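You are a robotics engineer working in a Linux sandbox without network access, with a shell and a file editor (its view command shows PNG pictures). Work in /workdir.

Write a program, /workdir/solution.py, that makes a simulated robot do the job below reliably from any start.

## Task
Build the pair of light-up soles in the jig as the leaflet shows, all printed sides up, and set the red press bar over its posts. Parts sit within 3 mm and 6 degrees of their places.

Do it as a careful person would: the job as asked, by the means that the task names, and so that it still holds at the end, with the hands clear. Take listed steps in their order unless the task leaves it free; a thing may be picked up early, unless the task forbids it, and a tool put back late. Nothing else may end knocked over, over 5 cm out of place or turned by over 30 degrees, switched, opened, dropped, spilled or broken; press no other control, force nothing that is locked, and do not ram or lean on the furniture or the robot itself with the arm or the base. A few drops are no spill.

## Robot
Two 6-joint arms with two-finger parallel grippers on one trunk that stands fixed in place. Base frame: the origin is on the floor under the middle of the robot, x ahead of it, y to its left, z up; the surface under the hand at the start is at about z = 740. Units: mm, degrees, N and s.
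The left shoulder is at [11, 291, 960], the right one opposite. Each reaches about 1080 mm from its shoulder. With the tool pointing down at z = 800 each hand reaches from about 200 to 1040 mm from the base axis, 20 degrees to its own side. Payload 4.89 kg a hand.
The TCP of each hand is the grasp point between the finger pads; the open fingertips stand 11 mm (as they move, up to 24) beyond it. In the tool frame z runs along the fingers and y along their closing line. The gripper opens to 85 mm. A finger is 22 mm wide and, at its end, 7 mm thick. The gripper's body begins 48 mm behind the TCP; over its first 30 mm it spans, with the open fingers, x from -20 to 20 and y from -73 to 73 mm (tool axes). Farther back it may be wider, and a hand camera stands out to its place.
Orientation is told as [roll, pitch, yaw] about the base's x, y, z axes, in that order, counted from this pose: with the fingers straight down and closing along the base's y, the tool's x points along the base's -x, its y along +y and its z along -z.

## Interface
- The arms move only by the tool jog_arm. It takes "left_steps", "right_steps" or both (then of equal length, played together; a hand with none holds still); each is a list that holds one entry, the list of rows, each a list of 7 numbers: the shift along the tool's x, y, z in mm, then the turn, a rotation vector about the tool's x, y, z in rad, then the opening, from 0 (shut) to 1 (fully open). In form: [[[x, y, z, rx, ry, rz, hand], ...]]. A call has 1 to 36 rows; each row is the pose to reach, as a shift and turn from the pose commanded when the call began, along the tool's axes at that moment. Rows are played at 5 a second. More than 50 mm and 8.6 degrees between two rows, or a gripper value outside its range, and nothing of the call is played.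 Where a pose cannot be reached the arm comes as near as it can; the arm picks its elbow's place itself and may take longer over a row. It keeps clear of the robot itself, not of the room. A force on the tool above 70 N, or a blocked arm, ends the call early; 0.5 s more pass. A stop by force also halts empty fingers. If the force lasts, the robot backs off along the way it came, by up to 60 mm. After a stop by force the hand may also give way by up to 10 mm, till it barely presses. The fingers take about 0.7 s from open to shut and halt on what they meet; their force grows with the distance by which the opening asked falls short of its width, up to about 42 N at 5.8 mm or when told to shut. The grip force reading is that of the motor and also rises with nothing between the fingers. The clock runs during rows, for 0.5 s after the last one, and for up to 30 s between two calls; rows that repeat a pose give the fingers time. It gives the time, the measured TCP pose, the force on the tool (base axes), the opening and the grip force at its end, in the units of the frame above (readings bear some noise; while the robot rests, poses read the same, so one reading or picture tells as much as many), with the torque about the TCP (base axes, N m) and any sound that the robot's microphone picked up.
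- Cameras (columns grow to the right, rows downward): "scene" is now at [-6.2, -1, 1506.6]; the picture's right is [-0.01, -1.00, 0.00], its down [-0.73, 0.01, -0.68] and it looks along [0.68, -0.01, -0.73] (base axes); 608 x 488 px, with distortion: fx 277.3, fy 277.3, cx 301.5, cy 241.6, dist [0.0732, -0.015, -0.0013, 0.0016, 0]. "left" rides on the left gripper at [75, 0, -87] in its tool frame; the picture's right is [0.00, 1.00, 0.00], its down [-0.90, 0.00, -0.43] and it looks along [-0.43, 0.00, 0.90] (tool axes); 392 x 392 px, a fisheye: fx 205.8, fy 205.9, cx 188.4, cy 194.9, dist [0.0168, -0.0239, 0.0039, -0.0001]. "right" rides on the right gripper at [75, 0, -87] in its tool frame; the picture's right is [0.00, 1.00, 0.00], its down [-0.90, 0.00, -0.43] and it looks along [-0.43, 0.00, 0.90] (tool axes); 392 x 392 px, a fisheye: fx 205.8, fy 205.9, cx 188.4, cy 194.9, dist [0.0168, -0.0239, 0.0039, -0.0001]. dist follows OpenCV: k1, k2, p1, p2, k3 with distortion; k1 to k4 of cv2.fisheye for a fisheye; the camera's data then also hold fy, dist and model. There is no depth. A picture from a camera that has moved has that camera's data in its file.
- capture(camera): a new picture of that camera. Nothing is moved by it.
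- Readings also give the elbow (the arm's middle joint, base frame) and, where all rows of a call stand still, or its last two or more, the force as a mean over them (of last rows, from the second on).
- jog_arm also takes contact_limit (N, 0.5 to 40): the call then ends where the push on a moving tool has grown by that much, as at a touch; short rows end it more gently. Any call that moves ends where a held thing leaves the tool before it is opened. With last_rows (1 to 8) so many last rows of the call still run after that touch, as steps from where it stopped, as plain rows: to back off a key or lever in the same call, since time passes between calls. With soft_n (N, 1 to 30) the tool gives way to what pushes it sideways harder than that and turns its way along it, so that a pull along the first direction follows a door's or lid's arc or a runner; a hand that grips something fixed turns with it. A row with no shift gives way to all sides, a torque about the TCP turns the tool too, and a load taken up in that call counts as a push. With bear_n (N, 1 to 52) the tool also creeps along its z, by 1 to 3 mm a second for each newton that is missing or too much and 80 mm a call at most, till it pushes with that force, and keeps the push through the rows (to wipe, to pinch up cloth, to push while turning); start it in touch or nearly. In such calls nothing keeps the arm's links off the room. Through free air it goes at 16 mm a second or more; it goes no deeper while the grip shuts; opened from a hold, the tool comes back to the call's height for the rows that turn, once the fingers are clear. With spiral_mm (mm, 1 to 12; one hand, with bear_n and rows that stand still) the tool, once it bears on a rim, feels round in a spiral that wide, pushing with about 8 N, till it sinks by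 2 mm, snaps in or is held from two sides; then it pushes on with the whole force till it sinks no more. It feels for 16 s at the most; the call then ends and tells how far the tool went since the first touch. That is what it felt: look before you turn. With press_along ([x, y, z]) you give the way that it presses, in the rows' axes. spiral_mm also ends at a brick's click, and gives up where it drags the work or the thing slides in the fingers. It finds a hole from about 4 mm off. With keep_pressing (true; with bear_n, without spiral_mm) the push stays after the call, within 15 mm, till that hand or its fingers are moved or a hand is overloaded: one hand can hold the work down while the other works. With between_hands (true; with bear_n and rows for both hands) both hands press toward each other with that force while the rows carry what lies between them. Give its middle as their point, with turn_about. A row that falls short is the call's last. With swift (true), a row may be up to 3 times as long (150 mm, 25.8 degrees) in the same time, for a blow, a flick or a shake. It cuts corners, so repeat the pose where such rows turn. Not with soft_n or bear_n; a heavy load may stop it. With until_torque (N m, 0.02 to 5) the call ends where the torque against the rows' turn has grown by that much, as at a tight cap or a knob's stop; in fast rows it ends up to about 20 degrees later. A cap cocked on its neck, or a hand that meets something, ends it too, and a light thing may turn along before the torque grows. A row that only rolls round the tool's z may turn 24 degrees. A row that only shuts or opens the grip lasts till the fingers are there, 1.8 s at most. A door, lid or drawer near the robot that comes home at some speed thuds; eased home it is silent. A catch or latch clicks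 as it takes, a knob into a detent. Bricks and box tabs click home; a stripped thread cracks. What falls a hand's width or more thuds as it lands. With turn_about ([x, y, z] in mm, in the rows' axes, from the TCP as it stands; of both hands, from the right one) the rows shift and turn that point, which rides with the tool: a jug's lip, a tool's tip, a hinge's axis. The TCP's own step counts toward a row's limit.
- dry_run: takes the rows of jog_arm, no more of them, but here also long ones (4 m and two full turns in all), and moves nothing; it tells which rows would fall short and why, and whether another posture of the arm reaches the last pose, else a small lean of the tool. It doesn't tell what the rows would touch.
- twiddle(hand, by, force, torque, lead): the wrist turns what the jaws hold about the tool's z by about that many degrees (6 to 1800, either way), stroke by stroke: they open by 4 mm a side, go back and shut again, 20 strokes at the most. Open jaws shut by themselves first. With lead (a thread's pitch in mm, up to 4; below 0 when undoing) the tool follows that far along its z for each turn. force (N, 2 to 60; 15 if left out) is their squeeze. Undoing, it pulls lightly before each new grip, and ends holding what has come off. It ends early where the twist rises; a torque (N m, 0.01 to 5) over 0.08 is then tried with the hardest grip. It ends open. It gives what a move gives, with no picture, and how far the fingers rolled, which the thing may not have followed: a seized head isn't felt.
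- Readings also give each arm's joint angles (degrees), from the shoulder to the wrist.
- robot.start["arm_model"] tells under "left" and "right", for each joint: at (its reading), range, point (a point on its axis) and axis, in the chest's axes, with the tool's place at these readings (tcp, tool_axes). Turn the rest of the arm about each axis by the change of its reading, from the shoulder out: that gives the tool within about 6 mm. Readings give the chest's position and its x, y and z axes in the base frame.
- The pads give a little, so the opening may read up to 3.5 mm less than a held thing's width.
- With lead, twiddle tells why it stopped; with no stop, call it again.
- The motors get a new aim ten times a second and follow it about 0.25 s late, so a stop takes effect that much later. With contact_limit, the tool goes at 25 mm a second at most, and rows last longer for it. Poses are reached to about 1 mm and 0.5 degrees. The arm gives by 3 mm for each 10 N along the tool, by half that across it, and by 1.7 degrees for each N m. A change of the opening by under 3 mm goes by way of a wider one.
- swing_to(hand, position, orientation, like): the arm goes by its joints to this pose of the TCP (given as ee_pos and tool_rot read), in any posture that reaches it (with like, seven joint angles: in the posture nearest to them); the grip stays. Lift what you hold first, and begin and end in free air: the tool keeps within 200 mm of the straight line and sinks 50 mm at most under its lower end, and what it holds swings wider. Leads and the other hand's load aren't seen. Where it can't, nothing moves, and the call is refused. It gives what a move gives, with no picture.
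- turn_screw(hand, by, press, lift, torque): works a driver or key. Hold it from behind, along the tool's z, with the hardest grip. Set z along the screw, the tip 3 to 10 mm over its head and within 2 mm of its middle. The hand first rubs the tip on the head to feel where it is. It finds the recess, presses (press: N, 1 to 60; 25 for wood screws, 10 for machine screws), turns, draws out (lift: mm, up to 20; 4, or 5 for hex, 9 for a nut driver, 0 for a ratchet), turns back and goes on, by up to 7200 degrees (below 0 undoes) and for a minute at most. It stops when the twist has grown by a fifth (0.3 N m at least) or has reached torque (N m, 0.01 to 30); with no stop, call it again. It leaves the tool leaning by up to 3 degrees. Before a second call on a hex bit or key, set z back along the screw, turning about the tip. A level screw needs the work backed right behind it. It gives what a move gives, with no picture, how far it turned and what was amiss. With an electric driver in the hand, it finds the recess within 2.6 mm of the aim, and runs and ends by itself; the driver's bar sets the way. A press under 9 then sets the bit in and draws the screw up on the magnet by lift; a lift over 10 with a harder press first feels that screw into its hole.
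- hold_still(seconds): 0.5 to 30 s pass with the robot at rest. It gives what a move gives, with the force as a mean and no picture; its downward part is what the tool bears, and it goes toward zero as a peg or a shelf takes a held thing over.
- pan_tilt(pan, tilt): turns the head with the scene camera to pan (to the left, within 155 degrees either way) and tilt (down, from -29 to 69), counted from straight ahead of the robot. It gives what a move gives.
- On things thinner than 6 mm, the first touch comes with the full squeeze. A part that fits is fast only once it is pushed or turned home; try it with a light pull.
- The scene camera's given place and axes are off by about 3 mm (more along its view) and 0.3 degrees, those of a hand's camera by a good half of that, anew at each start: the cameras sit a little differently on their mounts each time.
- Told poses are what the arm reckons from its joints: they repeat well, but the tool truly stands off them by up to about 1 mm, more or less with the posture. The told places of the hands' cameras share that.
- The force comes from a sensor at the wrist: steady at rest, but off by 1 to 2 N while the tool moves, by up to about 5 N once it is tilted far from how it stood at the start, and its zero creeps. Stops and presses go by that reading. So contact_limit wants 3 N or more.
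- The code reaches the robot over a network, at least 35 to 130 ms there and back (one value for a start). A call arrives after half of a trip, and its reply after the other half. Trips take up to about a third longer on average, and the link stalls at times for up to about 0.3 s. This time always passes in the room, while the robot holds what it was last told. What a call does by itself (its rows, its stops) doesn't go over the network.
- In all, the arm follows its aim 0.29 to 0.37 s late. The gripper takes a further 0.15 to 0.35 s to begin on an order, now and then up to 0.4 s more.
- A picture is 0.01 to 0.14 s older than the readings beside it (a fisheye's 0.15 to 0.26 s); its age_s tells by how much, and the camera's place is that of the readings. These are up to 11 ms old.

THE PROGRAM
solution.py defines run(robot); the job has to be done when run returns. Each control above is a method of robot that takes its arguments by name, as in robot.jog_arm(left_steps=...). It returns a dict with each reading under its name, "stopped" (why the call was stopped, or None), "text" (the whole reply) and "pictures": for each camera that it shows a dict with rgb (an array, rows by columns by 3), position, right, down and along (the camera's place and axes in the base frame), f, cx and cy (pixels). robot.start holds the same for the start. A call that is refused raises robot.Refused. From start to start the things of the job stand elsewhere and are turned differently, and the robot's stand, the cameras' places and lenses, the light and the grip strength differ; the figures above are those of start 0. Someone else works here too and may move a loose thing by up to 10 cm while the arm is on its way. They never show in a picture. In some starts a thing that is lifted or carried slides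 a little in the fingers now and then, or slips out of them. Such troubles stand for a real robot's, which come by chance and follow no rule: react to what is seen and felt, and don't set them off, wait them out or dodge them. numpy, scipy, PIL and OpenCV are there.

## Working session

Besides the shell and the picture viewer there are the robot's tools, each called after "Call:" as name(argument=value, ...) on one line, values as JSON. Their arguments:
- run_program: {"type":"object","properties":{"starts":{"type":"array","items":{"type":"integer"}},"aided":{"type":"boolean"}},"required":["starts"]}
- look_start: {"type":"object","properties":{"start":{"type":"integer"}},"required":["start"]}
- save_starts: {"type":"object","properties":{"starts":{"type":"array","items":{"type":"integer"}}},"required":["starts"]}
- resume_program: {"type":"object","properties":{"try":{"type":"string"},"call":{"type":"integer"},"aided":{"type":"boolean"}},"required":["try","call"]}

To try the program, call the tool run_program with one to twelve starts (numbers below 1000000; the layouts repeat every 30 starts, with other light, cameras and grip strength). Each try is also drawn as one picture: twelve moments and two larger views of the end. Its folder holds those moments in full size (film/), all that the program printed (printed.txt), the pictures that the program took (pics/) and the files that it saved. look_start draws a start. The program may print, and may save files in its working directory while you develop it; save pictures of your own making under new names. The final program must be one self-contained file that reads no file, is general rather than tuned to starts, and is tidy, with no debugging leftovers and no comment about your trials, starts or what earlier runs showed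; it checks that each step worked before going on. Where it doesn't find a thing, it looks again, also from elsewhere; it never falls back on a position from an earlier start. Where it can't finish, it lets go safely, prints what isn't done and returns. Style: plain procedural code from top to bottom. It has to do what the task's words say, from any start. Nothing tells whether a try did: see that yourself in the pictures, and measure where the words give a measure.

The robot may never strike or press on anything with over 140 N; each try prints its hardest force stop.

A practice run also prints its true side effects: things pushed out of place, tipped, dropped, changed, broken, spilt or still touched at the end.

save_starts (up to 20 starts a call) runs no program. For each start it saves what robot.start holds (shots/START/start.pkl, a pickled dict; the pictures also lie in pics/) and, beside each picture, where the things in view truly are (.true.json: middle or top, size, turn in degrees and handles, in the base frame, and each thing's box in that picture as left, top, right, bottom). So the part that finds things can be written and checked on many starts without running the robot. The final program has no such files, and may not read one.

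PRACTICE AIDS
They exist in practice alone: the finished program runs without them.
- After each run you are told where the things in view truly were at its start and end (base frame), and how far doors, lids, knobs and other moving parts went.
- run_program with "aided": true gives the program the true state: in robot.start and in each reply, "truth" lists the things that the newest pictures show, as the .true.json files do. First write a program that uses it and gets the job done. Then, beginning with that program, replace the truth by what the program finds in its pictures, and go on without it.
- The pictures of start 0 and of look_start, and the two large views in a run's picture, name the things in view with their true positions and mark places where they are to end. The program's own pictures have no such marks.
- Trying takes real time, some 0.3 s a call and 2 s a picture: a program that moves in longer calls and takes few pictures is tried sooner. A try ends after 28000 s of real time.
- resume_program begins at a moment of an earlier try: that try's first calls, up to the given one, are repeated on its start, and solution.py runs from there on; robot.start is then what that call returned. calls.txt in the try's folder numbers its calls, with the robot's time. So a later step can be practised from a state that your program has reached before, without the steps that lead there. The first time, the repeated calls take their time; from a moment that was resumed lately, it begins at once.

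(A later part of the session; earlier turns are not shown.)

Call:
run_program(starts=[0,1,2,3])

```text
start 0: the program ran to its end; ended at 378 s after 184 calls; force stops 0; side effects: none; picture: runs/009_start0/film.png
truly, at the start (base frame, mm): left outsole middle [746.0, -147.0, 749.0], turned -100.0 degrees; light module middle [838.0, 73.0, 746.0], turned 161.0 degrees; arch support middle [765.0, -350.0, 746.0], turned -150.0 degrees; toe cushion middle [782.0, -6.0, 746.0], turned -85.0 degrees; left midsole middle [574.0, 403.0, 759.0], turned -109.0 degrees; left insole middle [639.0, -348.0, 758.0], turned -95.0 degrees; right outsole middle [767.0, 232.0, 749.0], turned -112.0 degrees; light module middle [769.0, 394.0, 746.0], turned -139.0 degrees; arch support middle [927.0, -232.0, 746.0], turned 124.0 degrees; toe cushion middle [942.0, -307.0, 746.0], turned -72.0 degrees; right midsole middle [644.0, -255.0, 759.0], turned -92.0 degrees; right insole middle [602.0, 492.0, 758.0], turned -106.0 degrees; press bar middle [699.0, -503.0, 752.0], turned -34.0 degrees; wooden rest middle [639.0, -301.0, 748.0], turned -93.0 degrees
truly, at the end (base frame, mm): left outsole middle [665.0, 102.0, 757.0], turned -90.0 degrees; light module middle [611.0, -2.0, 758.0], turned 90.0 degrees; arch support middle [654.0, 102.0, 758.0], turned -91.0 degrees; toe cushion middle [782.0, -6.0, 746.0], turned -85.0 degrees; left midsole middle [574.0, 403.0, 759.0], turned -109.0 degrees; left insole middle [639.0, -348.0, 758.0], turned -95.0 degrees; right outsole middle [664.0, -3.0, 757.0], turned -90.0 degrees; light module middle [611.0, 102.0, 758.0], turned -89.0 degrees; arch support middle [655.0, -2.0, 761.0], turned 85.0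 degrees; toe cushion middle [942.0, -307.0, 746.0], turned -72.0 degrees; right midsole middle [644.0, -255.0, 759.0], turned -92.0 degrees; right insole middle [602.0, 492.0, 758.0], turned -106.0 degrees; press bar middle [699.0, -503.0, 752.0], turned -34.0 degrees; wooden rest middle [585.0, 448.0, 748.0], turned -108.0 degrees; wooden rest middle [639.0, -301.0, 748.0], turned -93.0 degrees
s c184]   survey [] ->  
Not done: arch support
........................................................................................................................................................................................................
........................................................................................................................................................................................................
........................................................................................................................................................................................................
........................................................................................................................................................................................................
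........................................................................................................................................................................................................
........................................................................................................................................................................................................
........................................................................................................................................................................................................
........................................................................................................................................................................................................
........................................................................................................................................................................................................
........................................................................................................................................................................................................
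........................................................................................................................................................................................................
........................................................................................................................................................................................................
END [378s c184] 5 done; views 50 cpu 11

start 1: the program ran to its end; ended at 258 s after 160 calls; force stops 0; side effects: none; picture: runs/009_start1/film.png
truly, at the start (base frame, mm): left outsole middle [654.0, -45.0, 749.0], turned -74.0 degrees; light module middle [494.0, 235.0, 746.0], turned 177.0 degrees; arch support middle [733.0, -183.0, 746.0], turned 91.0 degrees; toe cushion middle [883.0, -123.0, 746.0], turned -37.0 degrees; left midsole middle [532.0, 480.0, 759.0], turned -99.0 degrees; left insole middle [593.0, -263.0, 758.0], turned -87.0 degrees; right outsole middle [705.0, 353.0, 749.0], turned -99.0 degrees; light module middle [692.0, 441.0, 746.0], turned 42.0 degrees; arch support middle [759.0, -236.0, 746.0], turned 75.0 degrees; toe cushion middle [936.0, -237.0, 746.0], turned -54.0 degrees; right midsole middle [585.0, -171.0, 759.0], turned -84.0 degrees; right insole middle [545.0, 572.0, 758.0], turned -96.0 degrees; press bar middle [684.0, -387.0, 752.0], turned -164.0 degrees; wooden rest middle [586.0, -217.0, 748.0], turned -85.0 degrees; leaflet middle [944.0, 207.0, 873.0], turned -88.0 degrees; wooden rest middle [536.0, 527.0, 748.0], turned -98.0 degrees
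truly, at the end (base frame, mm): left outsole middle [615.0, 203.0, 757.0], turned -90.0 degrees; light module middle [556.0, 100.0, 763.0], turned -91.0 degrees; arch support middle [733.0, -183.0, 746.0], turned 91.0 degrees; toe cushion middle [883.0, -123.0, 746.0], turned -37.0 degrees; left midsole middle [532.0, 480.0, 759.0], turned -99.0 degrees; left insole middle [593.0, -263.0, 758.0], turned -87.0 degrees; right outsole middle [610.0, 98.0, 762.0], turned -92.0 degrees; light module middle [561.0, 202.0, 758.0], turned 90.0 degrees; arch support middle [759.0, -236.0, 746.0], turned 75.0 degrees; toe cushion middle [936.0, -237.0, 746.0], turned -54.0 degrees; right midsole middle [585.0, -171.0, 759.0], turned -84.0 degrees; right insole middle [545.0, 572.0, 758.0], turned -96.0 degrees; press bar middle [684.0, -387.0, 752.0], turned -164.0 degrees; wooden rest middle [536.0, 527.0, 748.0], turned -98.0 degrees
159]   build_in  -> True 
Not done: light module
........................................................................................................................................................................................................
........................................................................................................................................................................................................
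........................................................................................................................................................................................................
........................................................................................................................................................................................................
........................................................................................................................................................................................................
........................................................................................................................................................................................................
........................................................................................................................................................................................................
........................................................................................................................................................................................................
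........................................................................................................................................................................................................
........................................................................................................................................................................................................
........................................................................................................................................................................................................
........................................................................................................................................................................................................
END [258s c160] 3 done; views 41 cpu 8

start 2: the program ran to its end; ended at 162 s after 81 calls; force stops 0; side effects: none; picture: runs/009_start2/film.png
truly, at the start (base frame, mm): left outsole middle [608.0, -69.0, 749.0], turned -96.0 degrees; light module middle [438.0, 491.0, 746.0], turned -94.0 degrees; arch support middle [796.0, -63.0, 746.0], turned 107.0 degrees; toe cushion middle [756.0, -162.0, 746.0], turned -14.0 degrees; left midsole middle [728.0, 308.0, 759.0], turned -81.0 degrees; left insole middle [611.0, -293.0, 758.0], turned -87.0 degrees; right outsole middle [417.0, 220.0, 749.0], turned -93.0 degrees; light module middle [730.0, 51.0, 746.0], turned 86.0 degrees; arch support middle [734.0, 135.0, 746.0], turned -62.0 degrees; toe cushion middle [802.0, -256.0, 746.0], turned -123.0 degrees; right midsole middle [605.0, -200.0, 759.0], turned -84.0 degrees; right insole middle [711.0, 399.0, 758.0], turned -78.0 degrees;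 press bar middle [564.0, -377.0, 752.0], turned -178.0 degrees; wooden rest middle [605.0, -247.0, 748.0], turned -86.0 degrees; wooden rest middle [717.0, 353.0, 748.0], turned -79.0 degrees; leaflet middle [950.0, 92.0, 873.0], turned -92.0 degrees
truly, at the end (base frame, mm): left outsole middle [608.0, -69.0, 749.0], turned -96.0 degrees; light module middle [438.0, 491.0, 746.0], turned -94.0 degrees; arch support middle [796.0, -63.0, 746.0], turned 107.0 degrees; toe cushion middle [756.0, -162.0, 746.0], turned -14.0 degrees; left midsole middle [728.0, 308.0, 759.0], turned -81.0 degrees; left insole middle [611.0, -293.0, 758.0], turned -87.0 degrees; right outsole middle [614.0, 48.0, 757.0], turned -89.0 degrees; light module middle [730.0, 51.0, 746.0], turned 86.0 degrees; arch support middle [734.0, 135.0, 746.0], turned -62.0 degrees; toe cushion middle [802.0, -256.0, 746.0], turned -123.0 degrees; right midsole middle [605.0, -200.0, 759.0], turned -84.0 degrees; right insole middle [711.0, 399.0, 758.0], turned -78.0 degrees; press bar middle [564.0, -377.0, 752.0], turned -178.0 degrees; wooden rest middle [717.0, 353.0, 748.0], turned -79.0 degrees
e 
[162s c81]   survey [] ->  
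Not done: outsole
........................................................................................................................................................................................................
........................................................................................................................................................................................................
........................................................................................................................................................................................................
........................................................................................................................................................................................................
........................................................................................................................................................................................................
........................................................................................................................................................................................................
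........................................................................................................................................................................................................
........................................................................................................................................................................................................
........................................................................................................................................................................................................
........................................................................................................................................................................................................
........................................................................................................................................................................................................
........................................................................................................................................................................................................
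END [162s c81] 1 done; views 27 cpu 13

start 3: the program ran to its end; ended at 298 s after 182 calls; force stops 0; side effects: none; picture: runs/009_start3/film.png
truly, at the start (base frame, mm): left outsole middle [556.0, -99.0, 749.0], turned -90.0 degrees; light module middle [794.0, 212.0, 746.0], turned -88.0 degrees; arch support middle [735.0, 94.0, 746.0], turned 21.0 degrees; toe cushion middle [828.0, -303.0, 746.0], turned -17.0 degrees; left midsole middle [660.0, 454.0, 759.0], turned -60.0 degrees; left insole middle [549.0, -302.0, 758.0], turned -85.0 degrees; right outsole middle [585.0, 306.0, 749.0], turned 106.0 degrees; light module middle [726.0, 289.0, 746.0], turned -100.0 degrees; arch support middle [798.0, 106.0, 746.0], turned -1.0 degrees; toe cushion middle [520.0, -421.0, 746.0], turned 142.0 degrees; right midsole middle [538.0, -210.0, 759.0], turned -82.0 degrees; right insole middle [611.0, 533.0, 758.0], turned -57.0 degrees; press bar middle [759.0, -97.0, 752.0], turned 91.0 degrees; wooden rest middle [540.0, -256.0, 748.0], turned -83.0 degrees; leaflet middle [943.0, 138.0, 873.0], turned -90.0 degrees; wooden rest middle [633.0, 492.0, 748.0], turned -58.0 degrees
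truly, at the end (base frame, mm): left outsole middle [615.0, 152.0, 757.0], turned -90.0 degrees; light module middle [557.0, 49.0, 763.0], turned -90.0 degrees; arch support middle [735.0, 94.0, 746.0], turned 21.0 degrees; toe cushion middle [828.0, -303.0, 746.0], turned -17.0 degrees; left midsole middle [660.0, 454.0, 759.0], turned -60.0 degrees; left insole middle [549.0, -302.0, 758.0], turned -85.0 degrees; right outsole middle [611.0, 48.0, 762.0], turned -91.0 degrees; light module middle [561.0, 152.0, 758.0], turned -90.0 degrees; arch support middle [798.0, 106.0, 746.0], turned -1.0 degrees; toe cushion middle [520.0, -421.0, 746.0], turned 142.0 degrees; right midsole middle [538.0, -210.0, 759.0], turned -82.0 degrees; right insole middle [611.0, 533.0, 758.0], turned -57.0 degrees; press bar middle [759.0, -97.0, 752.0], turned 91.0 degrees; wooden rest middle [633.0, 492.0, 748.0], turned -58.0 degrees; wooden rest middle [540.0, -256.0, 748.0], turned -83.0 degrees
81]   build_in  -> True 
Not done: light module
........................................................................................................................................................................................................
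........................................................................................................................................................................................................
........................................................................................................................................................................................................
........................................................................................................................................................................................................
........................................................................................................................................................................................................
........................................................................................................................................................................................................
........................................................................................................................................................................................................
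........................................................................................................................................................................................................
........................................................................................................................................................................................................
........................................................................................................................................................................................................
........................................................................................................................................................................................................
........................................................................................................................................................................................................
END [298s c182] 3 done; views 45 cpu 10
```

```bash
cd /workdir; ls -d runs/* | tail -4; grep -v '^\.\.\.\|^        fit' runs/009_start0/printed.txt | cut -c1-230 | sed -n '1,400p' | grep -v "build_in  ->" | tail -n +3 | head -150
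```

```text
runs/009_start0
runs/009_start1
runs/009_start2
runs/009_start3
      move left touch STOP (624 50.7 776.7 0.1 0.1 0.1) want (624.23 50.48 771.77 -0.02 0 0) F [0.2, 0.0, 1.3] T [0.01, 0.02, 0.01] gap 4.4  
[28s c16]   calibrate [left] -> True (664.08 50.15 739.93 -0.02 0 0)(-0.29 -0.26 2.17 -0.01 -0.02 0.12)(897.08 54.08 740 0 0 0)
      move right touch STOP (623.6 47.3 777.5 -0 -0.2 0) want (623.43 46.9 771.77 -0.09 0 0) F [-0.3, 0.5, 0.3] T [-0.09, -0.09, 0.01] gap 6.0  
[53s c28]   calibrate [right] -> True (665.58 49.84 740.73 -0.01 0 0)(2.93 1.77 0.2 -0.09 -0.03 -0.26)(897.08 54.08 740 0 0 0)
[53s c28] > build_in [ outsole (740.76 -146.24 740 -12 0 0)] {}
[58s c30]   identify [outsole] -> [left (747.29 -146.26 740.41 -9.97 -0.07 -0.05)] 
      plan {hand=right grip=(-28 0 27.8 0 0 0) width=58.00 direct=True cost=6.42}
      move right touch ok (719.4 -141.8 768.6 -9.8 0.1 0) want (719.71 -141.63 768.2 -9.93 0 0) F [-0.3, -0.2, -0.1] T [0.03, -0.05, 0.02] gap 67.2  
      move right  ok (719.4 -141.6 768.9 -9.8 0.2 0.1) want  F [-3.0, -0.1, 3.3] T [-0.05, -0.21, 0.02] gap 58.8  
[68s c36]   grasp [outsole left] -> (28.41 -0.09 -28.39 -0.13 -0.21 -0.17) 
[68s c36] > insert [ outsole left right (28.41 -0.09 -28.39 -0.13 -0.21 -0.17)] {}
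[71s c38]   measure_held [right outsole left] -> [(28.61 -0.82 -28.36 -0.18 -0.25 -0.19) ] 
[73s c40]   measure_held [right outsole left] -> [(28.47 -0.78 -28.15 -0.17 -0.31 -0.25) ] 
      move right bear ok (637.3 103.3 776.8 -0 0.1 0.1) want  F [-1.3, -0.5, 3.3] T [-0.03, 0.03, 0.0] gap 58.8  
      depth -0.23615222756188814 slack 1.5 goal [637.27 103.04 777.04   0.16   0.31   0.  ]
[76s c42]   insert  -> True 
      move right  ok (637.2 103.3 776.9 -0 0.1 0) want  F [-0.5, -0.2, 0.5] T [0.03, -0.08, 0.01] gap 64.4  
[84s c48]   check_seat [right outsole left] -> (0 0.18 0.2 -0.24 -0.28 -0.12) 
[84s c48] > build_in [ outsole (761.76 234.76 740 -24 0 0)] {}
[92s c51]   identify [outsole] -> [right (765.78 232.64 740.05 -22.39 -0.02 -0)] 
      plan {hand=left grip=(-28 0 27.8 0 0 0) width=58.00 direct=True cost=6.23}
      move left touch ok (740 243.8 766.8 -22.3 0 0) want (739.79 243.3 767.65 -22.36 0 0) F [-0.1, 0.1, 0.6] T [-0.02, -0.03, 0.0] gap 66.8  
      move left  ok (740 243.8 767.1 -22.3 0 -0.1) want  F [0.0, 0.0, 0.6] T [0.01, 0.0, -0.01] gap 58.8  
[102s c57]   grasp [outsole right] -> (27.99 -0.53 -27.25 -0.06 -0.01 0.09) 
[102s c57] > insert [ outsole right left (27.99 -0.53 -27.25 -0.06 -0.01 0.09)] {}
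[105s c59]   measure_held [left outsole right] -> [(27.77 0.21 -27.34 -0.07 0.07 -0.07) ] 
[106s c61]   measure_held [left outsole right] -> [(28.08 0.4 -27.27 -0.1 0.08 -0.08) ] 
      move left bear ok (636.5 -2.9 775.2 0.2 0.1 0) want  F [0.3, 0.2, 2.0] T [-0.09, 0.0, -0.01] gap 58.8  
      depth 0.033917304920692004 slack 1.5 goal [635.95  -2.79 775.17   0.08  -0.08   0.  ]
[110s c63]   insert  -> True 
      move left  ok (636.6 -2.8 774 0.2 0 0) want  F [0.3, -0.2, 0.2] T [0.03, 0.03, 0.0] gap 64.4  
[117s c69]   check_seat [left outsole right] -> (0.54 -0.17 0.33 0.16 -0.23 -0.06) 
[117s c69] > build_in [ light module (760.66 392.66 740 135 0 0)] {}
[121s c71]   identify [light module] -> [left (768.16 394.78 741.05 131.66 0.01 -0.01)] 
      plan {hand=left grip=(0 0 29.15 180 0 0) width=21.80 direct=True cost=6.94}
      move left touch ok (767.9 395 770.7 -48.3 -0.2 0.1) want (768.07 394.76 770.44 -48.42 0 0) F [0.5, 0.0, 0.7] T [-0.01, 0.08, 0.01] gap 31.2  
      move left  ok (767.9 395 770.8 -48.3 -0.2 0.1) want  F [0.3, 0.1, 0.7] T [-0.01, 0.05, 0.0] gap 21.6  
[131s c77]   grasp [light module left] -> (0.19 -0.09 -29.51 179.88 -0.14 0.09) 
[131s c77] > insert [ light module left left (0.19 -0.09 -29.51 179.88 -0.14 0.09)] {}
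[135s c79]   measure_held [left light module left] -> [(-0.36 -0.36 -29.37 180.28 0.18 0.06) ] 
[136s c81]   measure_held [left light module left] -> [(-0.53 -0.04 -29.47 179.93 0.38 0.08) ] 
      move left bear ok (610.8 102.1 786.8 -0.3 0.2 -0.1) want  F [-0.4, 0.5, 3.2] T [0.0, 0.06, 0.02] gap 21.6  
      move left bear ok (610.6 102.7 782.7 -0.1 0.1 0.3) want (610.8 102.1 786.8 -0.3 0.2 -0.1) F [-0.1, 0.0, 2.8] T [0.0, -0.01, 0.04] gap 21.6  
      depth 1.3051148085016848 slack 1.5 goal [611.14 102.3  781.39  -0.14   0.38   0.  ]
[144s c84]   insert  -> True 
      move left  ok (610.8 102.6 781.6 -0.1 0.6 0.2) want  F [0.0, 0.1, 0.0] T [-0.01, 0.02, 0.01] gap 27.2  
[151s c90]   check_seat [left light module left] -> (-0.8 -0.02 0 1.41 1 0.29) 
[151s c90] > build_in [ light module (829.66 74.66 740 90 0 0)] {}
[154s c92]   identify [light module] -> [left (837.81 73.42 740.5 71.05 0.01 -0.19)] 
      plan {hand=left grip=(0 0 29.15 0 0 0) width=21.80 direct=True cost=8.86}
      move left touch ok (837.4 73.1 769.6 71.1 -0.2 0.1) want (837.66 73.36 769.73 70.85 0 0) F [0.6, -0.1, 0.9] T [0.01, 0.08, 0.01] gap 31.2  
      move left  ok (837.4 73.1 769.3 71.1 -0.2 0.1) want  F [0.6, 0.0, 0.9] T [-0.01, 0.08, 0.01] gap 21.6  
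[165s c98]   grasp [light module right] -> (0.23 -0.22 -28.71 -0.25 0.2 -0.36) 
[165s c98] > insert [ light module right left (0.23 -0.22 -28.71 -0.25 0.2 -0.36)] {}
[168s c100]   measure_held [left light module right] -> [(-0.69 -0.05 -28.63 0.08 -0.14 -0.26) ] 
[170s c102]   measure_held [left light module right] -> [(-0.7 -0.11 -28.62 1.5 -0.42 -0.24) ] 
      move left bear ok (611.3 -1.8 785.6 -1.5 0.1 -0.1) want  F [-1.6, 0.8, 5.2] T [0.02, 0.0, 0.04] gap 21.6  
      move left bear ok (611.6 -1.7 781.5 -1.5 0.4 0) want (611.3 -1.8 785.6 -1.5 0.1 -0.1) F [-1.5, -0.1, 5.2] T [0.04, -0.01, 0.04] gap 21.6  
      depth 0.9259339264287973 slack 1.5 goal [611.89  -1.81 780.55  -1.45   0.42   0.  ]
[178s c105]   insert  -> True 
      move left  ok (611.6 -1.6 781.6 -1.5 0.4 0) want  F [-0.1, -0.3, 0.4] T [0.03, -0.02, 0.01] gap 27.2  
[186s c111]   check_seat [left light module right] -> (-0.71 0.54 0.22 0.33 1.09 -0.02) 
[186s c111] > build_in [ arch support (765.2 -352.8 740 120 0 0)] {}
[194s c114]   identify [arch support] -> [left (765.81 -349.89 740.39 119.61 0 -0)] 
      plan {hand=right grip=(0 0 29.29 180 0 0) width=15.80 direct=True cost=6.91}
      move right touch ok (765.5 -349.5 770.4 -59.6 -0.1 -0.1) want (766.05 -349.83 770.37 -59.72 0 0) F [-0.6, 0.0, -0.7] T [0.01, -0.09, 0.03] gap 24.4  
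      move right  ok (765.5 -349.5 770.4 -59.6 -0.1 -0.1) want  F [-0.2, 0.1, -0.4] T [-0.01, -0.04, 0.02] gap 16.0  
[205s c120]   grasp [arch support left] -> (0.52 0.36 -29.32 179.88 -0.11 -0.11) 
[205s c120] > insert [ arch support left right (0.52 0.36 -29.32 179.88 -0.11 -0.11)] {}
[209s c122]   measure_held [right arch support left] -> [(0.18 0.09 -29.29 180.13 -0.05 -0.1) ] 
[210s c124]   measure_held [right arch support left] -> [(-3.08 -0.22 -25.81 180.45 4.61 -0.12) ] 
      move right bear ok (659.2 103 787.9 -0.2 4.3 0.1) want  F [-3.2, 0.1, 5.3] T [-0.07, -0.13, 0.0] gap 16.0  
      move right bear ok (660.2 102.9 788.4 -0.3 4.4 0.3) want (659.2 103 787.9 -0.2 4.3 0.1) F [0.7, 2.6, 1.8] T [-0.04, -0.08, 0.05] gap 16.0  
      move right spiral STOP (655.8 102 782.4 -2 4.5 -0.5) want  F [-0.7, 0.3, 0.4] T [-0.09, -0.17, 0.03] gap 16.0 stopped in row 3 (right hand): it sank and bears again, or is held from two sides; the com ['the right tool went s
      move right spiral STOP (655.3 102.7 782.2 -1.1 2.8 0.1) want  F [0.0, 0.2, 1.0] T [-0.03, -0.11, 0.03] gap 16.0 stopped in row 3 (right hand): it sank and bears again, or is held from two sides; the com ['the right tool went
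      depth 1.0109701310059336 slack 1.0127101780163343 goal [660.13 102.36 778.21  -0.34   4.61   0.  ]
[245s c129]   insert  -> True 
      move right  ok (655.3 102.6 782.2 -1.1 2.8 0.1) want  F [-0.7, 0.9, -0.5] T [-0.13, -0.11, 0.01] gap 22.0  
[253s c135]   check_seat [right arch support left] -> (0.02 -0.24 -0.04 -0.57 -0.19 -0.01) 
[253s c135] > build_in [ arch support (930.2 -232.8 740 15 0 0)] {}
[256s c137]   identify [arch support] -> [left (928.76 -231.39 739.68 34.03 -0 -0.01)] 
      plan {hand=right grip=(0 0 29.29 0 0 0) width=15.80 direct=True cost=9.37}
      move right touch ok (928.7 -231.5 769.8 34 0.1 0.2) want (928.29 -231.42 769.71 33.71 0 0) F [-0.5, 0.1, -0.2] T [0.0, -0.08, 0.02] gap 25.2  
      move right  ok (928.8 -231.5 769.9 33.5 0 0.1) want  F [0.0, 0.1, -1.0] T [-0.02, 0.0, 0.02] gap 16.0  
[266s c143]   grasp [arch support right] -> (-0.38 0.29 -29.48 0.21 0.02 -0.17) 
[266s c143] > insert [ arch support right right (-0.38 0.29 -29.48 0.21 0.02 -0.17)] {}
[270s c145]   measure_held [right arch support right] -> [(-0.67 0.08 -29.45 -0.55 -0.03 -0.17) ] 
[271s c147]   measure_held [right arch support right] -> [(-4.58 0.44 -25.17 -1.08 -3.84 -0.42) ] 
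      move right bear ok (661.1 -1.8 787.7 1.1 3.9 -0.1) want  F [-4.7, -0.8, 6.6] T [-0.18, -0.07, 0.0] gap 16.0  
      move right bear ok (662 -1.7 787.8 1.5 3.7 0.1) want (661.1 -1.8 787.7 1.1 3.9 -0.1) F [0.0, -0.3, 3.1] T [0.01, -0.29, 0.01] gap 16.0  
      move right spiral ok (661.2 -4.1 787.4 0.2 3.5 -0.1) want  F [2.9, 0.0, 4.2] T [-0.08, -0.17, -0.02] gap 16.0  ['the right tool went since the first touch: [-0.6, -2.4, -0.5]']
      move right spiral ok (658.4 -3.2 787 -1.3 3.5 -0.5) want  F [1.0, -4.8, 7.1] T [-0.3, -0.16, -0.06] gap 16.0  ['the right tool went since the first touch: [-2.7, 0.9, -0.2]']
      depth 5.841772546036168 slack 0.6910155493017669 goal [661.52  -2.08 777.54   1.23   3.83   0.  ]
[313s c152]   insert  -> False 
      move right  ok (658.3 -3 787 -1.3 3.5 -0.5) want  F [-0.3, 0.8, -0.3] T [-0.11, -0.05, 0.01] gap 22.0  
[321s c158]   check_seat [right arch support right] -> None 
[325s c160]   survey [] ->  
[325s c160] > build_in [ arch support (663.2 -1.8 740 0 0 0)] {}
[329s c162]   identify [arch support] -> None 
[333s c164]   survey [] ->  
[333s c164] > build_in [ arch support (663.2 -1.8 740 0 0 0)] {}
[338s c166]   identify [arch support] -> None 
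[342s c168]   survey [] ->  
[342s c168] > build_in [ arch support (663.2 -1.8 740 0 0 0)] {}
[347s c170]   identify [arch support] -> None 
[351s c172]   survey [] ->  
[351s c172] > build_in [ arch support (663.2 -1.8 740 0 0 0)] {}
[356s c174]   identify [arch support] -> None 
[360s c176]   survey [] ->  
[360s c176] > build_in [ arch support (663.2 -1.8 740 0 0 0)] {}
[365s c178]   identify [arch support] -> None 
[369s c180]   survey [] ->  
[369s c180] > build_in [ arch support (663.2 -1.8 740 0 0 0)] {}
[374s c182]   identify [arch support] -> None 
[378s c184]   survey [] ->  
Not done: arch support
END [378s c184] 5 done; views 50 cpu 11
```

```bash
cd /workdir; cat > lg.sh <<'EOF'
#!/bin/bash
# lg.sh RUN_START from to [f]
f=$(ls -d /workdir/runs/$1)/printed.txt
awk -v a=$2 -v b=$3 '{ if (match($0, /^\[[0-9]+s c[0-9]+\]/)) { t=substr($0,2)+0 } if (t>=a && t<=b) print }' $f | grep -v '^\.\.\.' | grep -v "build_in  ->" | { if [ -z "$4" ]; then grep -v '^        fit'; else cat; fi; } | sed 's/ T \[[^]]*\]//; s/stopped in row [0-9]* ([a-z]* hand)//' | cut -c1-${W:-200}
EOF
chmod +x lg.sh; ./lg.sh 009_start1 85 130 f; echo; ./lg.sh 009_start3 85 135 f; echo;  ./lg.sh 009_start2 50 110 f | head -30; grep -n "fit \[3[0-9]\]" runs/009_start0/printed.txt | head -20
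```

```text
[85s c48]   check_seat [right outsole left] -> (-0.41 -0.01 -0.14 -0.21 -0.3 -0.14) 
[85s c48] > build_in [ outsole (698.76 354.76 740 -6 0 0)] {}
        fit [13] (703.97 354.6 741.03 -8.51 0.06 0.14) q=0.45
        fit [13] (703.83 353.47 741.49 -8.89 -0.11 0) q=0.88
[93s c51]   identify [outsole] -> [right (703.83 353.47 741.49 -8.89 -0.11 0)] 
      plan {hand=left grip=(-28 0 27.8 0 0 0) width=58.00 direct=True cost=5.33}
        fit [13, 14] (703.84 353.47 741.34 -8.87 -0.06 -0.02) q=0.85
        fit [14] (703.87 353.46 741.25 -8.86 -0.03 -0.04) q=0.85
      move left touch ok (676.7 357.3 769.3 -8.9 0 0.2) want (676.17 357.78 769.11 -8.87 0 0) F [-0.3, 0.3, 0.8] gap 67.2  
      move left  ok (676.7 357.3 769.5 -8.9 0 0.2) want  F [0.1, 0.3, 0.6] gap 58.8  
[103s c57]   grasp [outsole right] -> (27.41 0.31 -28.16 0.03 -0.06 -0.22) 
[103s c57] > insert [ outsole right left (27.41 0.31 -28.16 0.03 -0.06 -0.22)] {}
        fit [15] (27.7 0.57 -28.51 0.02 -0.04 -0.27) q=0.78
        fit [15] (27.86 0.56 -28.74 0.01 -0.14 -0.34) q=0.79
[106s c59]   measure_held [left outsole right] -> [(27.7 0.57 -28.51 0.02 -0.04 -0.27) ] 
        fit [16] (27.81 0.84 -28.41 0.04 -0.21 -0.26) q=0.80
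        fit [16] (27.79 0.85 -28.37 0.04 -0.24 -0.22) q=0.81
[108s c61]   measure_held [left outsole right] -> [(27.81 0.84 -28.41 0.04 -0.21 -0.26) ] 
      move left bear ok (587.1 96.8 777.6 -0.2 0.1 0) want  F [-0.3, 0.5, 1.2] gap 58.5  
      depth -0.24690916847350763 slack 1.5 goal [586.41  97.16 777.85  -0.1    0.21   0.  ]
[112s c63]   insert  -> True 
      move left  ok (587.1 96.8 777.6 -0.2 0.1 0) want  F [-0.2, 0.7, 0.8] gap 64.4  
        fit [17] (614.57 97.7 749.64 -0.1 -0.43 -0.22) q=0.89
        fit [17] (614.66 97.74 749.43 -0.1 -0.03 -0) q=0.88
[119s c69]   check_seat [left outsole right] -> (0.46 -0.25 0.31 -0.04 -0.43 -0.22) 
[119s c69] > build_in [ light module (685.66 440.66 740 135 0 0)] {}
        fit [18] (691.4 441.49 741.47 131.79 0.01 -0.01) q=0.80
        fit [18] (691.34 441.4 740.33 192.72 0 0) q=0.42
        fit [18] (691.29 441.46 740.57 247.06 0 0) q=0.44
        fit [18] (691.3 441.38 740.45 267.95 -0 0) q=0.34
[123s c71]   identify [light module] -> [left (691.4 441.49 741.47 131.79 0.01 -0.01)] 
      plan {hand=left grip=(0 0 29.15 180 0 0) width=21.80 direct=True cost=6.24}
        fit [18, 19] (691.27 441.55 741.9 131.75 0.07 -0) q=0.82
        fit [19] (691.2 441.58 741.92 131.75 0.15 -0.01) q=0.85
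      move left touch ok (691.4 441.5 770.9 -48.2 0.1 0.1) want (691.27 441.55 771.05 -48.25 0 0) F [0.4, 0.1, 1.3] gap 31.1  
      move left  ok (691.4 441.5 771 -48.2 0.1 0.1) want  F [0.5, 0.4, 1.0] gap 22.1  

[85s c47]   identify [outsole] -> [left (556.2 -98.17 740.15 -0.28 -0.09 -0.04)] 
      plan {hand=right grip=(-28 0 27.8 0 0 0) width=58.00 direct=True cost=4.90}
        fit [13, 14] (556.17 -98.26 740.04 -0.26 -0.09 -0.05) q=0.86
        fit [14] (556.14 -98.34 740.01 -0.27 -0.07 -0.03) q=0.86
      move right touch ok (528.1 -98.2 767.7 -0.2 0.1 -0.2) want (528.17 -98.13 767.79 -0.26 0 0) F [0.2, -0.5, 0.6] gap 67.2  
      move right  ok (528.2 -98.2 767.8 -0.2 0.1 -0.2) want  F [0.0, -0.3, 0.5] gap 58.8  
[95s c53]   grasp [outsole left] -> (28.02 0.14 -27.71 -0.06 -0.19 0.15) 
[95s c53] > insert [ outsole left right (28.02 0.14 -27.71 -0.06 -0.19 0.15)] {}
        fit [15] (28.46 0.1 -27.69 -0.14 -0.18 0.11) q=0.82
        fit [15] (28.47 0.09 -27.68 -0.14 -0.18 0.06) q=0.82
[98s c55]   measure_held [right outsole left] -> [(28.46 0.1 -27.69 -0.14 -0.18 0.11) ] 
        fit [16] (28.04 0.1 -28.1 0.05 -0.18 0.11) q=0.81
        fit [16] (28.16 0.1 -28.29 0.05 -0.24 0.09) q=0.81
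[100s c57]   measure_held [right outsole left] -> [(28.04 0.1 -28.1 0.05 -0.18 0.11) ] 
      move right bear ok (586.8 153.4 775.8 -0.2 0.2 -0.2) want  F [1.0, 0.3, 0.4] gap 58.8  
      depth -0.618800118700733 slack 1.5 goal [586.72 153.4  776.42  -0.03   0.18   0.  ]
[103s c59]   insert  -> True 
      move right  ok (586.8 153.4 774.8 -0.2 0.2 -0.2) want  F [0.1, -0.5, 0.4] gap 64.0  
        fit [17] (614.84 153.75 748.24 -0.34 -0.25 -0.08) q=0.90
        fit [17] (614.89 153.76 748.24 -0.34 -0.02 -0) q=0.90
[111s c65]   check_seat [right outsole left] -> (0.16 0.26 0 -0.36 -0.25 -0.08) 
[111s c65] > build_in [ outsole (578.76 303.76 740 -162 0 0)] {}
        fit [18] (586.02 304.59 739.88 -163.36 0.12 0.13) q=0.43
        fit [18] (585.61 305.56 740.46 -163.64 -0.06 -0.03) q=0.85
[119s c68]   identify [outsole] -> [right (585.61 305.56 740.46 -163.64 -0.06 -0.03)] 
      plan {hand=left grip=(-28 0 27.8 180 0 0) width=58.00 direct=True cost=4.72}
        fit [18, 19] (585.67 305.72 740.45 -163.68 -0.11 -0.08) q=0.82
        fit [19] (585.71 305.81 740.44 -163.69 -0.13 -0.07) q=0.85
      move left touch ok (611.3 314.2 766.6 16.1 0.5 0.1) want (612.54 313.59 768.2 16.32 0 0) F [0.0, -0.1, 0.1] gap 66.8  
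      move left  ok (611.3 314.3 766.8 16.1 0.5 0.1) want  F [-0.2, -0.3, 0.2] gap 58.8  
[128s c74]   grasp [outsole right] -> (-26.77 -1.18 -26.58 -179.78 0.39 0.02) 
[128s c74] > insert [ outsole right left (-26.77 -1.18 -26.58 -179.78 0.39 0.02)] {}
        fit [20] (-27.85 -0.02 -26.42 -179.82 0.32 0.03) q=0.82
        fit [20] (-27.85 -0.02 -26.39 -179.82 0.31 0.01) q=0.83

[52s c28]   calibrate [right] -> True (615.45 101.16 740.33 0.28 0 0)(0.75 2.11 1.13 0.12 0.3 0.18)(847.08 101.08 740 -2 0 0)
[52s c28] > build_in [ outsole (605.76 -68.24 740 -6 0 0)] {}
        fit [8] (608.61 -68.49 740.29 -5.41 -0.1 0.01) q=0.86
        fit [8] (608.46 -69.57 740.09 -5.74 -0.03 -0.11) q=0.45
[57s c30]   identify [outsole] -> [left (608.61 -68.49 740.29 -5.41 -0.1 0.01)] 
[61s c32]   survey [] ->  
[61s c32] > build_in [ outsole (413.76 219.76 740 -6 0 0)] {}
        fit [10] (416.33 221.3 740.08 -3.19 -0.02 0.14) q=0.47
        fit [10] (416.25 220.16 740.31 -3.53 -0.09 -0.03) q=0.90
[66s c34]   identify [outsole] -> [right (416.25 220.16 740.31 -3.53 -0.09 -0.03)] 
      plan {hand=left grip=(-28 0 27.8 0 0 0) width=58.00 direct=True cost=2.76}
        fit [10, 11] (416.22 220.15 740.28 -3.53 -0.12 -0.04) q=0.48
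        fit [11] (415.89 220 739.98 -3.55 0.07 -0.04) q=0.06
[68s c36]   grasp [outsole right] -> None 
[68s c36] > build_in [ outsole (416.25 220.16 740.31 -3.53 -0.09 -0.03)] {}
        fit [12] (381.99 271.51 740.16 1.27 -0.03 0.07) q=0.44
        fit [12] (382.04 270.24 740.72 1.05 -0.03 0.14) q=0.90
[71s c38]   identify [outsole] -> [right (382.04 270.24 740.72 1.05 -0.03 0.14)] 
        fit [13] (381.64 271.44 740.23 1.43 -0.04 0.14) q=0.46
        fit [13] (381.64 270.32 740.36 1.06 -0.11 -0.02) q=0.88
[73s c40]   identify [outsole] -> [right (381.64 270.32 740.36 1.06 -0.11 -0.02)] 
      plan {hand=left grip=(-28 0 27.8 0 0 0) width=58.00 direct=True cost=2.15}
        fit [13, 14] (381.71 270.23 740.39 1.08 -0.03 -0.04) q=0.86
        fit [14] (381.77 270.15 740.37 1.06 0.01 -0.03) q=0.87
      move left touch ok (351.4 270 768.5 0.7 0.2 -0.2) want (353.71 269.71 768.17 1.08 0 0) F [0.5, -0.3, 0.4] gap 67.3  
      move left  ok (351.3 270 768.8 0.7 0.3 -0.2) want  F [0.7, -0.5, 0.3] gap 58.4  
[82s c46]   grasp [outsole right] -> (30.56 -0.04 -28.25 0.37 -0.33 0.16) 
[82s c46] > insert [ outsole right left (30.56 -0.04 -28.25 0.37 -0.33 0.16)] {}
        fit [15] (30.13 0.97 -28.37 0.25 -0.26 0.18) q=0.84
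        fit [15] (30.15 0.97 -28.41 0.25 -0.28 0.19) q=0.85
131:        fit [30] (0.18 0.09 -29.29 180.13 -0.05 -0.1) q=0.45
132:        fit [30] (-3.96 0.07 -24.83 180.27 7.35 0.41) q=0.43
134:        fit [30] (665.68 102.98 748.5 0.1 0.05 0.01) q=0.89
135:        fit [31] (-2.06 -0.92 -29.31 176.72 0.01 -0.12) q=0.60
136:        fit [31] (-3.08 -0.22 -25.81 180.45 4.61 -0.12) q=0.97
138:        fit [31] (665.89 102.79 748.52 0.12 0.07 0) q=0.90
146:        fit [32] (655.01 101.93 752.69 -0.45 -0.19 -0.01) q=0.97
147:        fit [32] (665.8 102.52 748.7 0.24 -0.01 0) q=0.82
151:        fit [33] (928.76 -231.39 739.68 34.03 -0 -0.01) q=0.96
155:        fit [34] (928.25 -231.38 740.36 33.69 0.03 -0.07) q=0.88
160:        fit [35] (-0.67 0.08 -29.45 -0.55 -0.03 -0.17) q=0.49
161:        fit [35] (-2.05 0.23 -28.04 -0.99 -5.65 -0.08) q=0.52
163:        fit [35] (666.02 -2.4 748.58 -0.24 0.04 0) q=0.91
164:        fit [36] (-3.18 -0.43 -29.4 -5.73 -0.15 -0.16) q=0.57
165:        fit [36] (-4.58 0.44 -25.17 -1.08 -3.84 -0.42) q=0.95
167:        fit [36] (666.16 -2.35 748.53 0.12 0.05 -0) q=0.90
175:        fit [37] (655.25 -1.7 753.82 -4.47 0.47 -0.07) q=0.44
180:        fit [39] (629.79 -65.35 739.78 36.01 0 0.01) q=0.28
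181:        fit [39] (751.63 76.62 740.12 44.61 -0.01 -0.01) q=0.30
182:        fit [39] (760.33 -31.9 739.91 51.36 0 -0.01) q=0.36
```

```bash
cd /workdir; ./lg.sh 009_start1 131 215 | head -60; python3 ov.py 009_start0 30:0 31:1 31:1r 35:0 36:0r 37:0r
```

```text
[134s c77]   grasp [light module left] -> (-0.07 -0.12 -29.1 179.95 0.17 0.1) 
[134s c77] > insert [ light module left left (-0.07 -0.12 -29.1 179.95 0.17 0.1)] {}
[138s c79]   measure_held [left light module left] -> [(-0.21 0.17 -29.02 181.52 0.24 0.1) ] 
[139s c81]   measure_held [left light module left] -> [(-0.66 0.2 -29.07 181.43 0.41 0.15) ] 
      move left bear ok (560.9 202.2 787.3 -1.8 0.5 -0.2) want  F [-1.5, 0.8, 3.1] gap 21.6  
      move left bear ok (560.5 202.1 783.4 -1.7 0.6 -0.1) want (560.9 202.2 787.3 -1.8 0.5 -0.2) F [-2.7, 0.6, 5.4] gap 21.6  
      depth 1.0060532130374895 slack 1.5 goal [560.89 202.17 782.39  -1.73   0.41   0.  ]
[147s c84]   insert  -> True 
      move left  ok (560.5 202.3 783.3 -1.7 0.5 -0.1) want  F [0.4, 0.7, 0.7] gap 27.2  
[156s c90]   check_seat [left light module left] -> (-0.27 0.27 0.19 0.07 1.09 0.04) 
[156s c90] > build_in [ light module (490.66 233.66 740 75 0 0)] {}
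[158s c92]   identify [light module] -> [left (493.49 235.28 741.72 86.92 -0.01 -0.01)] 
      plan {hand=left grip=(0 0 28.75 270 0 0) width=27.80 direct=False cost=36.61}
[160s c94]   grasp [light module right] -> None 
[160s c94] > build_in [ light module (493.49 235.28 741.72 86.92 -0.01 -0.01)] {}
[163s c96]   identify [light module] -> [left (481.28 333.28 741.06 96.71 -0.11 0.01)] 
[165s c98]   identify [light module] -> [left (481.32 332.88 741.68 96.66 0 -0)] 
      plan {hand=left grip=(0 0 29.15 180 0 0) width=21.80 direct=True cost=4.63}
      move left touch ok (481.2 333 770.8 -83.6 -0.2 0.1) want (481.12 332.94 770.87 -83.46 0 0) F [-0.1, -0.1, 0.7] gap 31.1  
      move left  ok (481.2 332.9 770.9 -83.6 0.2 0.1) want  F [0.3, 0.4, 0.8] gap 21.6  
[176s c104]   grasp [light module right] -> (0.06 -0.12 -29.18 -179.86 0.23 0.11) 
[176s c104] > insert [ light module right left (0.06 -0.12 -29.18 -179.86 0.23 0.11)] {}
[180s c106]   measure_held [left light module right] -> [(-0.52 0.15 -29.27 -180.2 0.21 0.06) ] 
[182s c108]   measure_held [left light module right] -> [(-0.51 0.31 -29.24 -179.31 0.26 0.05) ] 
      move left bear ok (561.5 98.4 785.3 -0.6 0.2 0) want  F [-0.3, 0.1, 0.9] gap 21.6  
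      move left bear ok (561.3 98.3 783.1 -0.8 0.1 0.1) want (561.5 98.4 785.3 -0.6 0.2 0) F [0.1, 0.2, 3.3] gap 21.6  
      depth 0.5304945792422586 slack 1.5 goal [561.62  97.96 782.57  -0.87   0.26   0.  ]
[190s c111]   insert  -> True 
      move left  ok (561.1 98.2 782.3 -0.8 0.1 0.1) want  F [-0.5, 0.9, 1.3] gap 27.2  
[198s c117]   check_seat [left light module right] -> None 
[201s c119]   survey [] ->  
[201s c119] > build_in [ light module (568.66 101.66 740 165 0 0)] {}
[206s c121]   identify [light module] -> [left (556.25 101.11 759.51 -0.14 3.71 5.04)] 
      plan {hand=left grip=(0 0 29.15 0 0 0) width=21.80 direct=True cost=5.12}
      move left touch STOP (556.2 100.7 791.1 -0.3 -0.1 -0.1) want (556.58 100.71 787.6 -0.06 0 0) F [0.2, 0.3, 0.6] gap 30.8  
[213s c127]   grasp [light module right] -> None 
[213s c127] > build_in [ light module (556.25 101.11 759.51 -0.14 3.71 5.04)] {}
[215s c129]   identify [light module] -> [left (556.43 100.39 760.02 -0.61 1.58 1.71)] 
      plan {hand=left grip=(0 0 29.15 0 0 0) width=21.80 direct=True cost=30.12}
      move left touch STOP (556.2 100.5 791 -0.7 -0.1 -0.1) want (556.53 100.24 787.68 -0.56 0 0) F [-0.4, 0.2, 1.4] gap 31.1  
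```

View /workdir/v/m.png

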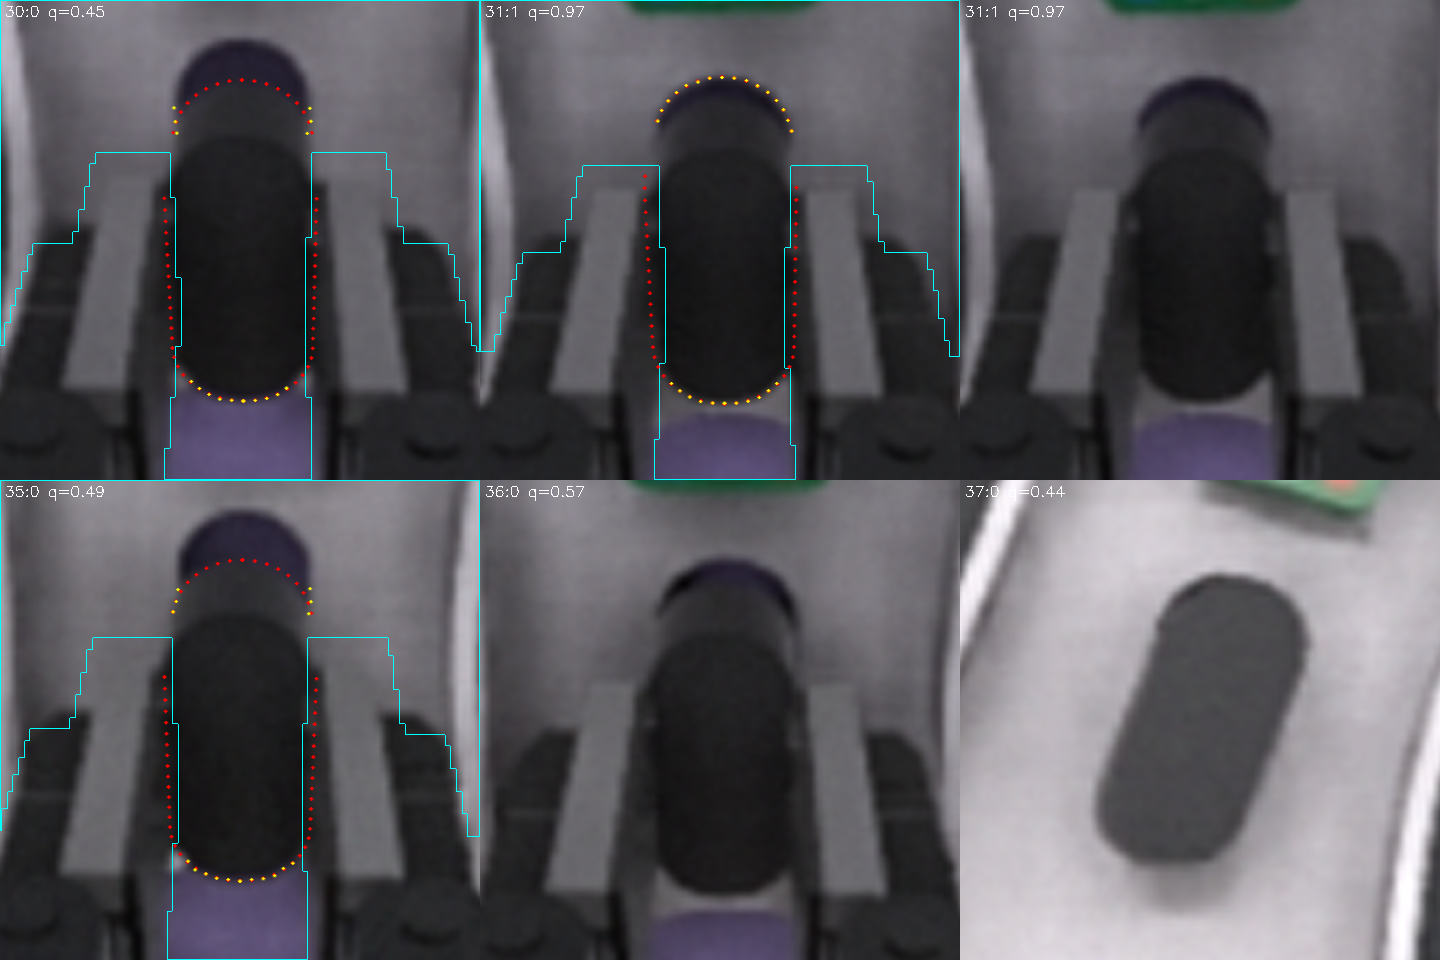

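```bash
cd /workdir; ./lg.sh 009_start1 176 200 f | grep fit | head -12; ./lg.sh 009_start3 128 235 | grep -v "plan\|identify" | head -50; python3 ov.py 009_start1 26:99 27:99 28:99
```

```text
        fit [28] (-0.52 0.15 -29.27 -180.2 0.21 0.06) q=0.91
        fit [28] (-0.36 0.23 -29.5 -179.97 0.3 -0.37) q=0.91
        fit [28] (614.63 97.35 749.29 -0.13 -0.01 -0) q=0.80
        fit [29] (-0.51 0.31 -29.24 -179.31 0.26 0.05) q=0.88
        fit [29] (-0.49 0.34 -29.22 -179.31 0.47 -0.09) q=0.88
        fit [29] (614.68 97.52 749.31 -0.17 -0.02 -0) q=0.81
        fit [30] (559.97 100.17 754.02 1.24 0.2 -0.03) q=0.29
[128s c74]   grasp [outsole right] -> (-26.77 -1.18 -26.58 -179.78 0.39 0.02) 
[128s c74] > insert [ outsole right left (-26.77 -1.18 -26.58 -179.78 0.39 0.02)] {}
[136s c77]   measure_held [left outsole right] -> [(-27.85 -0.02 -26.42 -179.82 0.32 0.03) ] 
[138s c79]   measure_held [left outsole right] -> [(-28.13 0.09 -26.39 -179.83 0.33 0.08) ] 
      move left bear ok (585.6 47.5 779.1 -180.3 0.3 -0.2) want  F [0.1, 0.0, 3.3] gap 58.4  
      move left bear ok (586.2 47 775 -180.1 0.5 0.1) want (585.6 47.5 779.1 -180.3 0.3 -0.2) F [2.4, -3.0, 3.2] gap 58.4  
      depth 0.2410110992262844 slack 1.5 goal [ 587.23   47.    774.76 -180.3     0.33    0.  ]
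[146s c82]   insert  -> True 
      move left  ok (586.2 47 775 -180.1 0.5 0.1) want  F [-0.2, -0.1, -0.2] gap 64.8  
[158s c88]   check_seat [left outsole right] -> (-0.13 0.25 0.2 0.35 -0.4 0.06) 
[158s c88] > build_in [ light module (721.66 287.66 740 0 0 0)] {}
      move left touch ok (727.3 288.6 770.4 -9.9 0 -0.1) want (726.96 288.29 770.34 -9.96 0 0) F [0.6, 0.2, 0.4] gap 30.8  
      move left  ok (727.3 288.6 770.5 -9.9 0 -0.1) want  F [0.8, 0.3, 0.1] gap 22.0  
[171s c96]   grasp [light module left] -> (-0.28 -0.31 -29.31 -0.06 -0.05 0.1) 
[171s c96] > insert [ light module left left (-0.28 -0.31 -29.31 -0.06 -0.05 0.1)] {}
[174s c98]   measure_held [left light module left] -> [(-1.7 -0.9 -29.54 -0.03 -0.29 0.11) ] 
[176s c100]   measure_held [left light module left] -> [(-1.19 -0.47 -29.71 -0.3 -0.52 0.14) ] 
      move left bear ok (563.6 152.5 788.5 -0.5 0.4 -0.1) want  F [-0.8, 0.7, 5.1] gap 21.6  
      move left bear ok (562.9 152.2 783.7 -0.3 0.7 -0.1) want (563.6 152.5 788.5 -0.5 0.4 -0.1) F [0.6, 0.0, 0.5] gap 21.6  
      depth 1.468713303498248 slack 1.5 goal [563.12 151.91 782.23  -0.22   0.52   0.  ]
[184s c103]   insert  -> True 
      move left  ok (563 152.3 783.7 -0.3 0.7 -0.1) want  F [0.5, 0.1, 0.3] gap 28.0  
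[191s c109]   check_seat [left light module left] -> (0.19 0.16 0.06 0.35 1.19 0.08) 
[191s c109] > build_in [ light module (787.66 209.66 740 15 0 0)] {}
      move left touch ok (794.1 211.4 771.1 1.5 -0.2 0) want (794.08 211.4 771.05 1.6 0 0) F [-0.8, -0.3, 0.7] gap 30.8  
      move left  ok (794.1 211.3 771.3 1.5 -0.2 0) want  F [-0.2, 0.4, 0.5] gap 22.0  
[203s c117]   grasp [light module right] -> (-0.12 0.1 -29.4 0.1 0.3 0) 
[203s c117] > insert [ light module right left (-0.12 0.1 -29.4 0.1 0.3 0)] {}
[206s c119]   measure_held [left light module right] -> [(-0.58 -0.77 -29.52 -0.35 0.09 0.05) ] 
[208s c121]   measure_held [left light module right] -> [(-0.06 -1 -29.64 -0.23 -0.16 0.09) ] 
      move left bear ok (561.4 48.1 787.3 0.7 -0.1 0.1) want  F [-0.9, 0.2, 5.3] gap 22.0  
      move left bear ok (561.7 48.5 782.8 0.4 -0.1 -0.1) want (561.4 48.1 787.3 0.7 -0.1 0.1) F [0.1, 0.2, 2.8] gap 21.6  
      depth 0.6232775054320427 slack 1.5 goal [561.94  48.04 782.18   0.4    0.16   0.  ]
[216s c124]   insert  -> True 
      move left  ok (561.7 48.3 781.7 0.4 0.2 -0.1) want  F [0.2, 0.1, 0.0] gap 27.2  
[223s c130]   check_seat [left light module right] -> None 
[227s c132]   survey [] ->  
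[227s c132] > build_in [ light module (568.66 47.66 740 15 0 0)] {}
      move left touch STOP (557.2 48.9 789.4 -0.4 -0.1 0.2) want (557.3 48.73 786.76 -0.34 0 0) F [0.1, 0.4, 0.7] gap 30.8  
```

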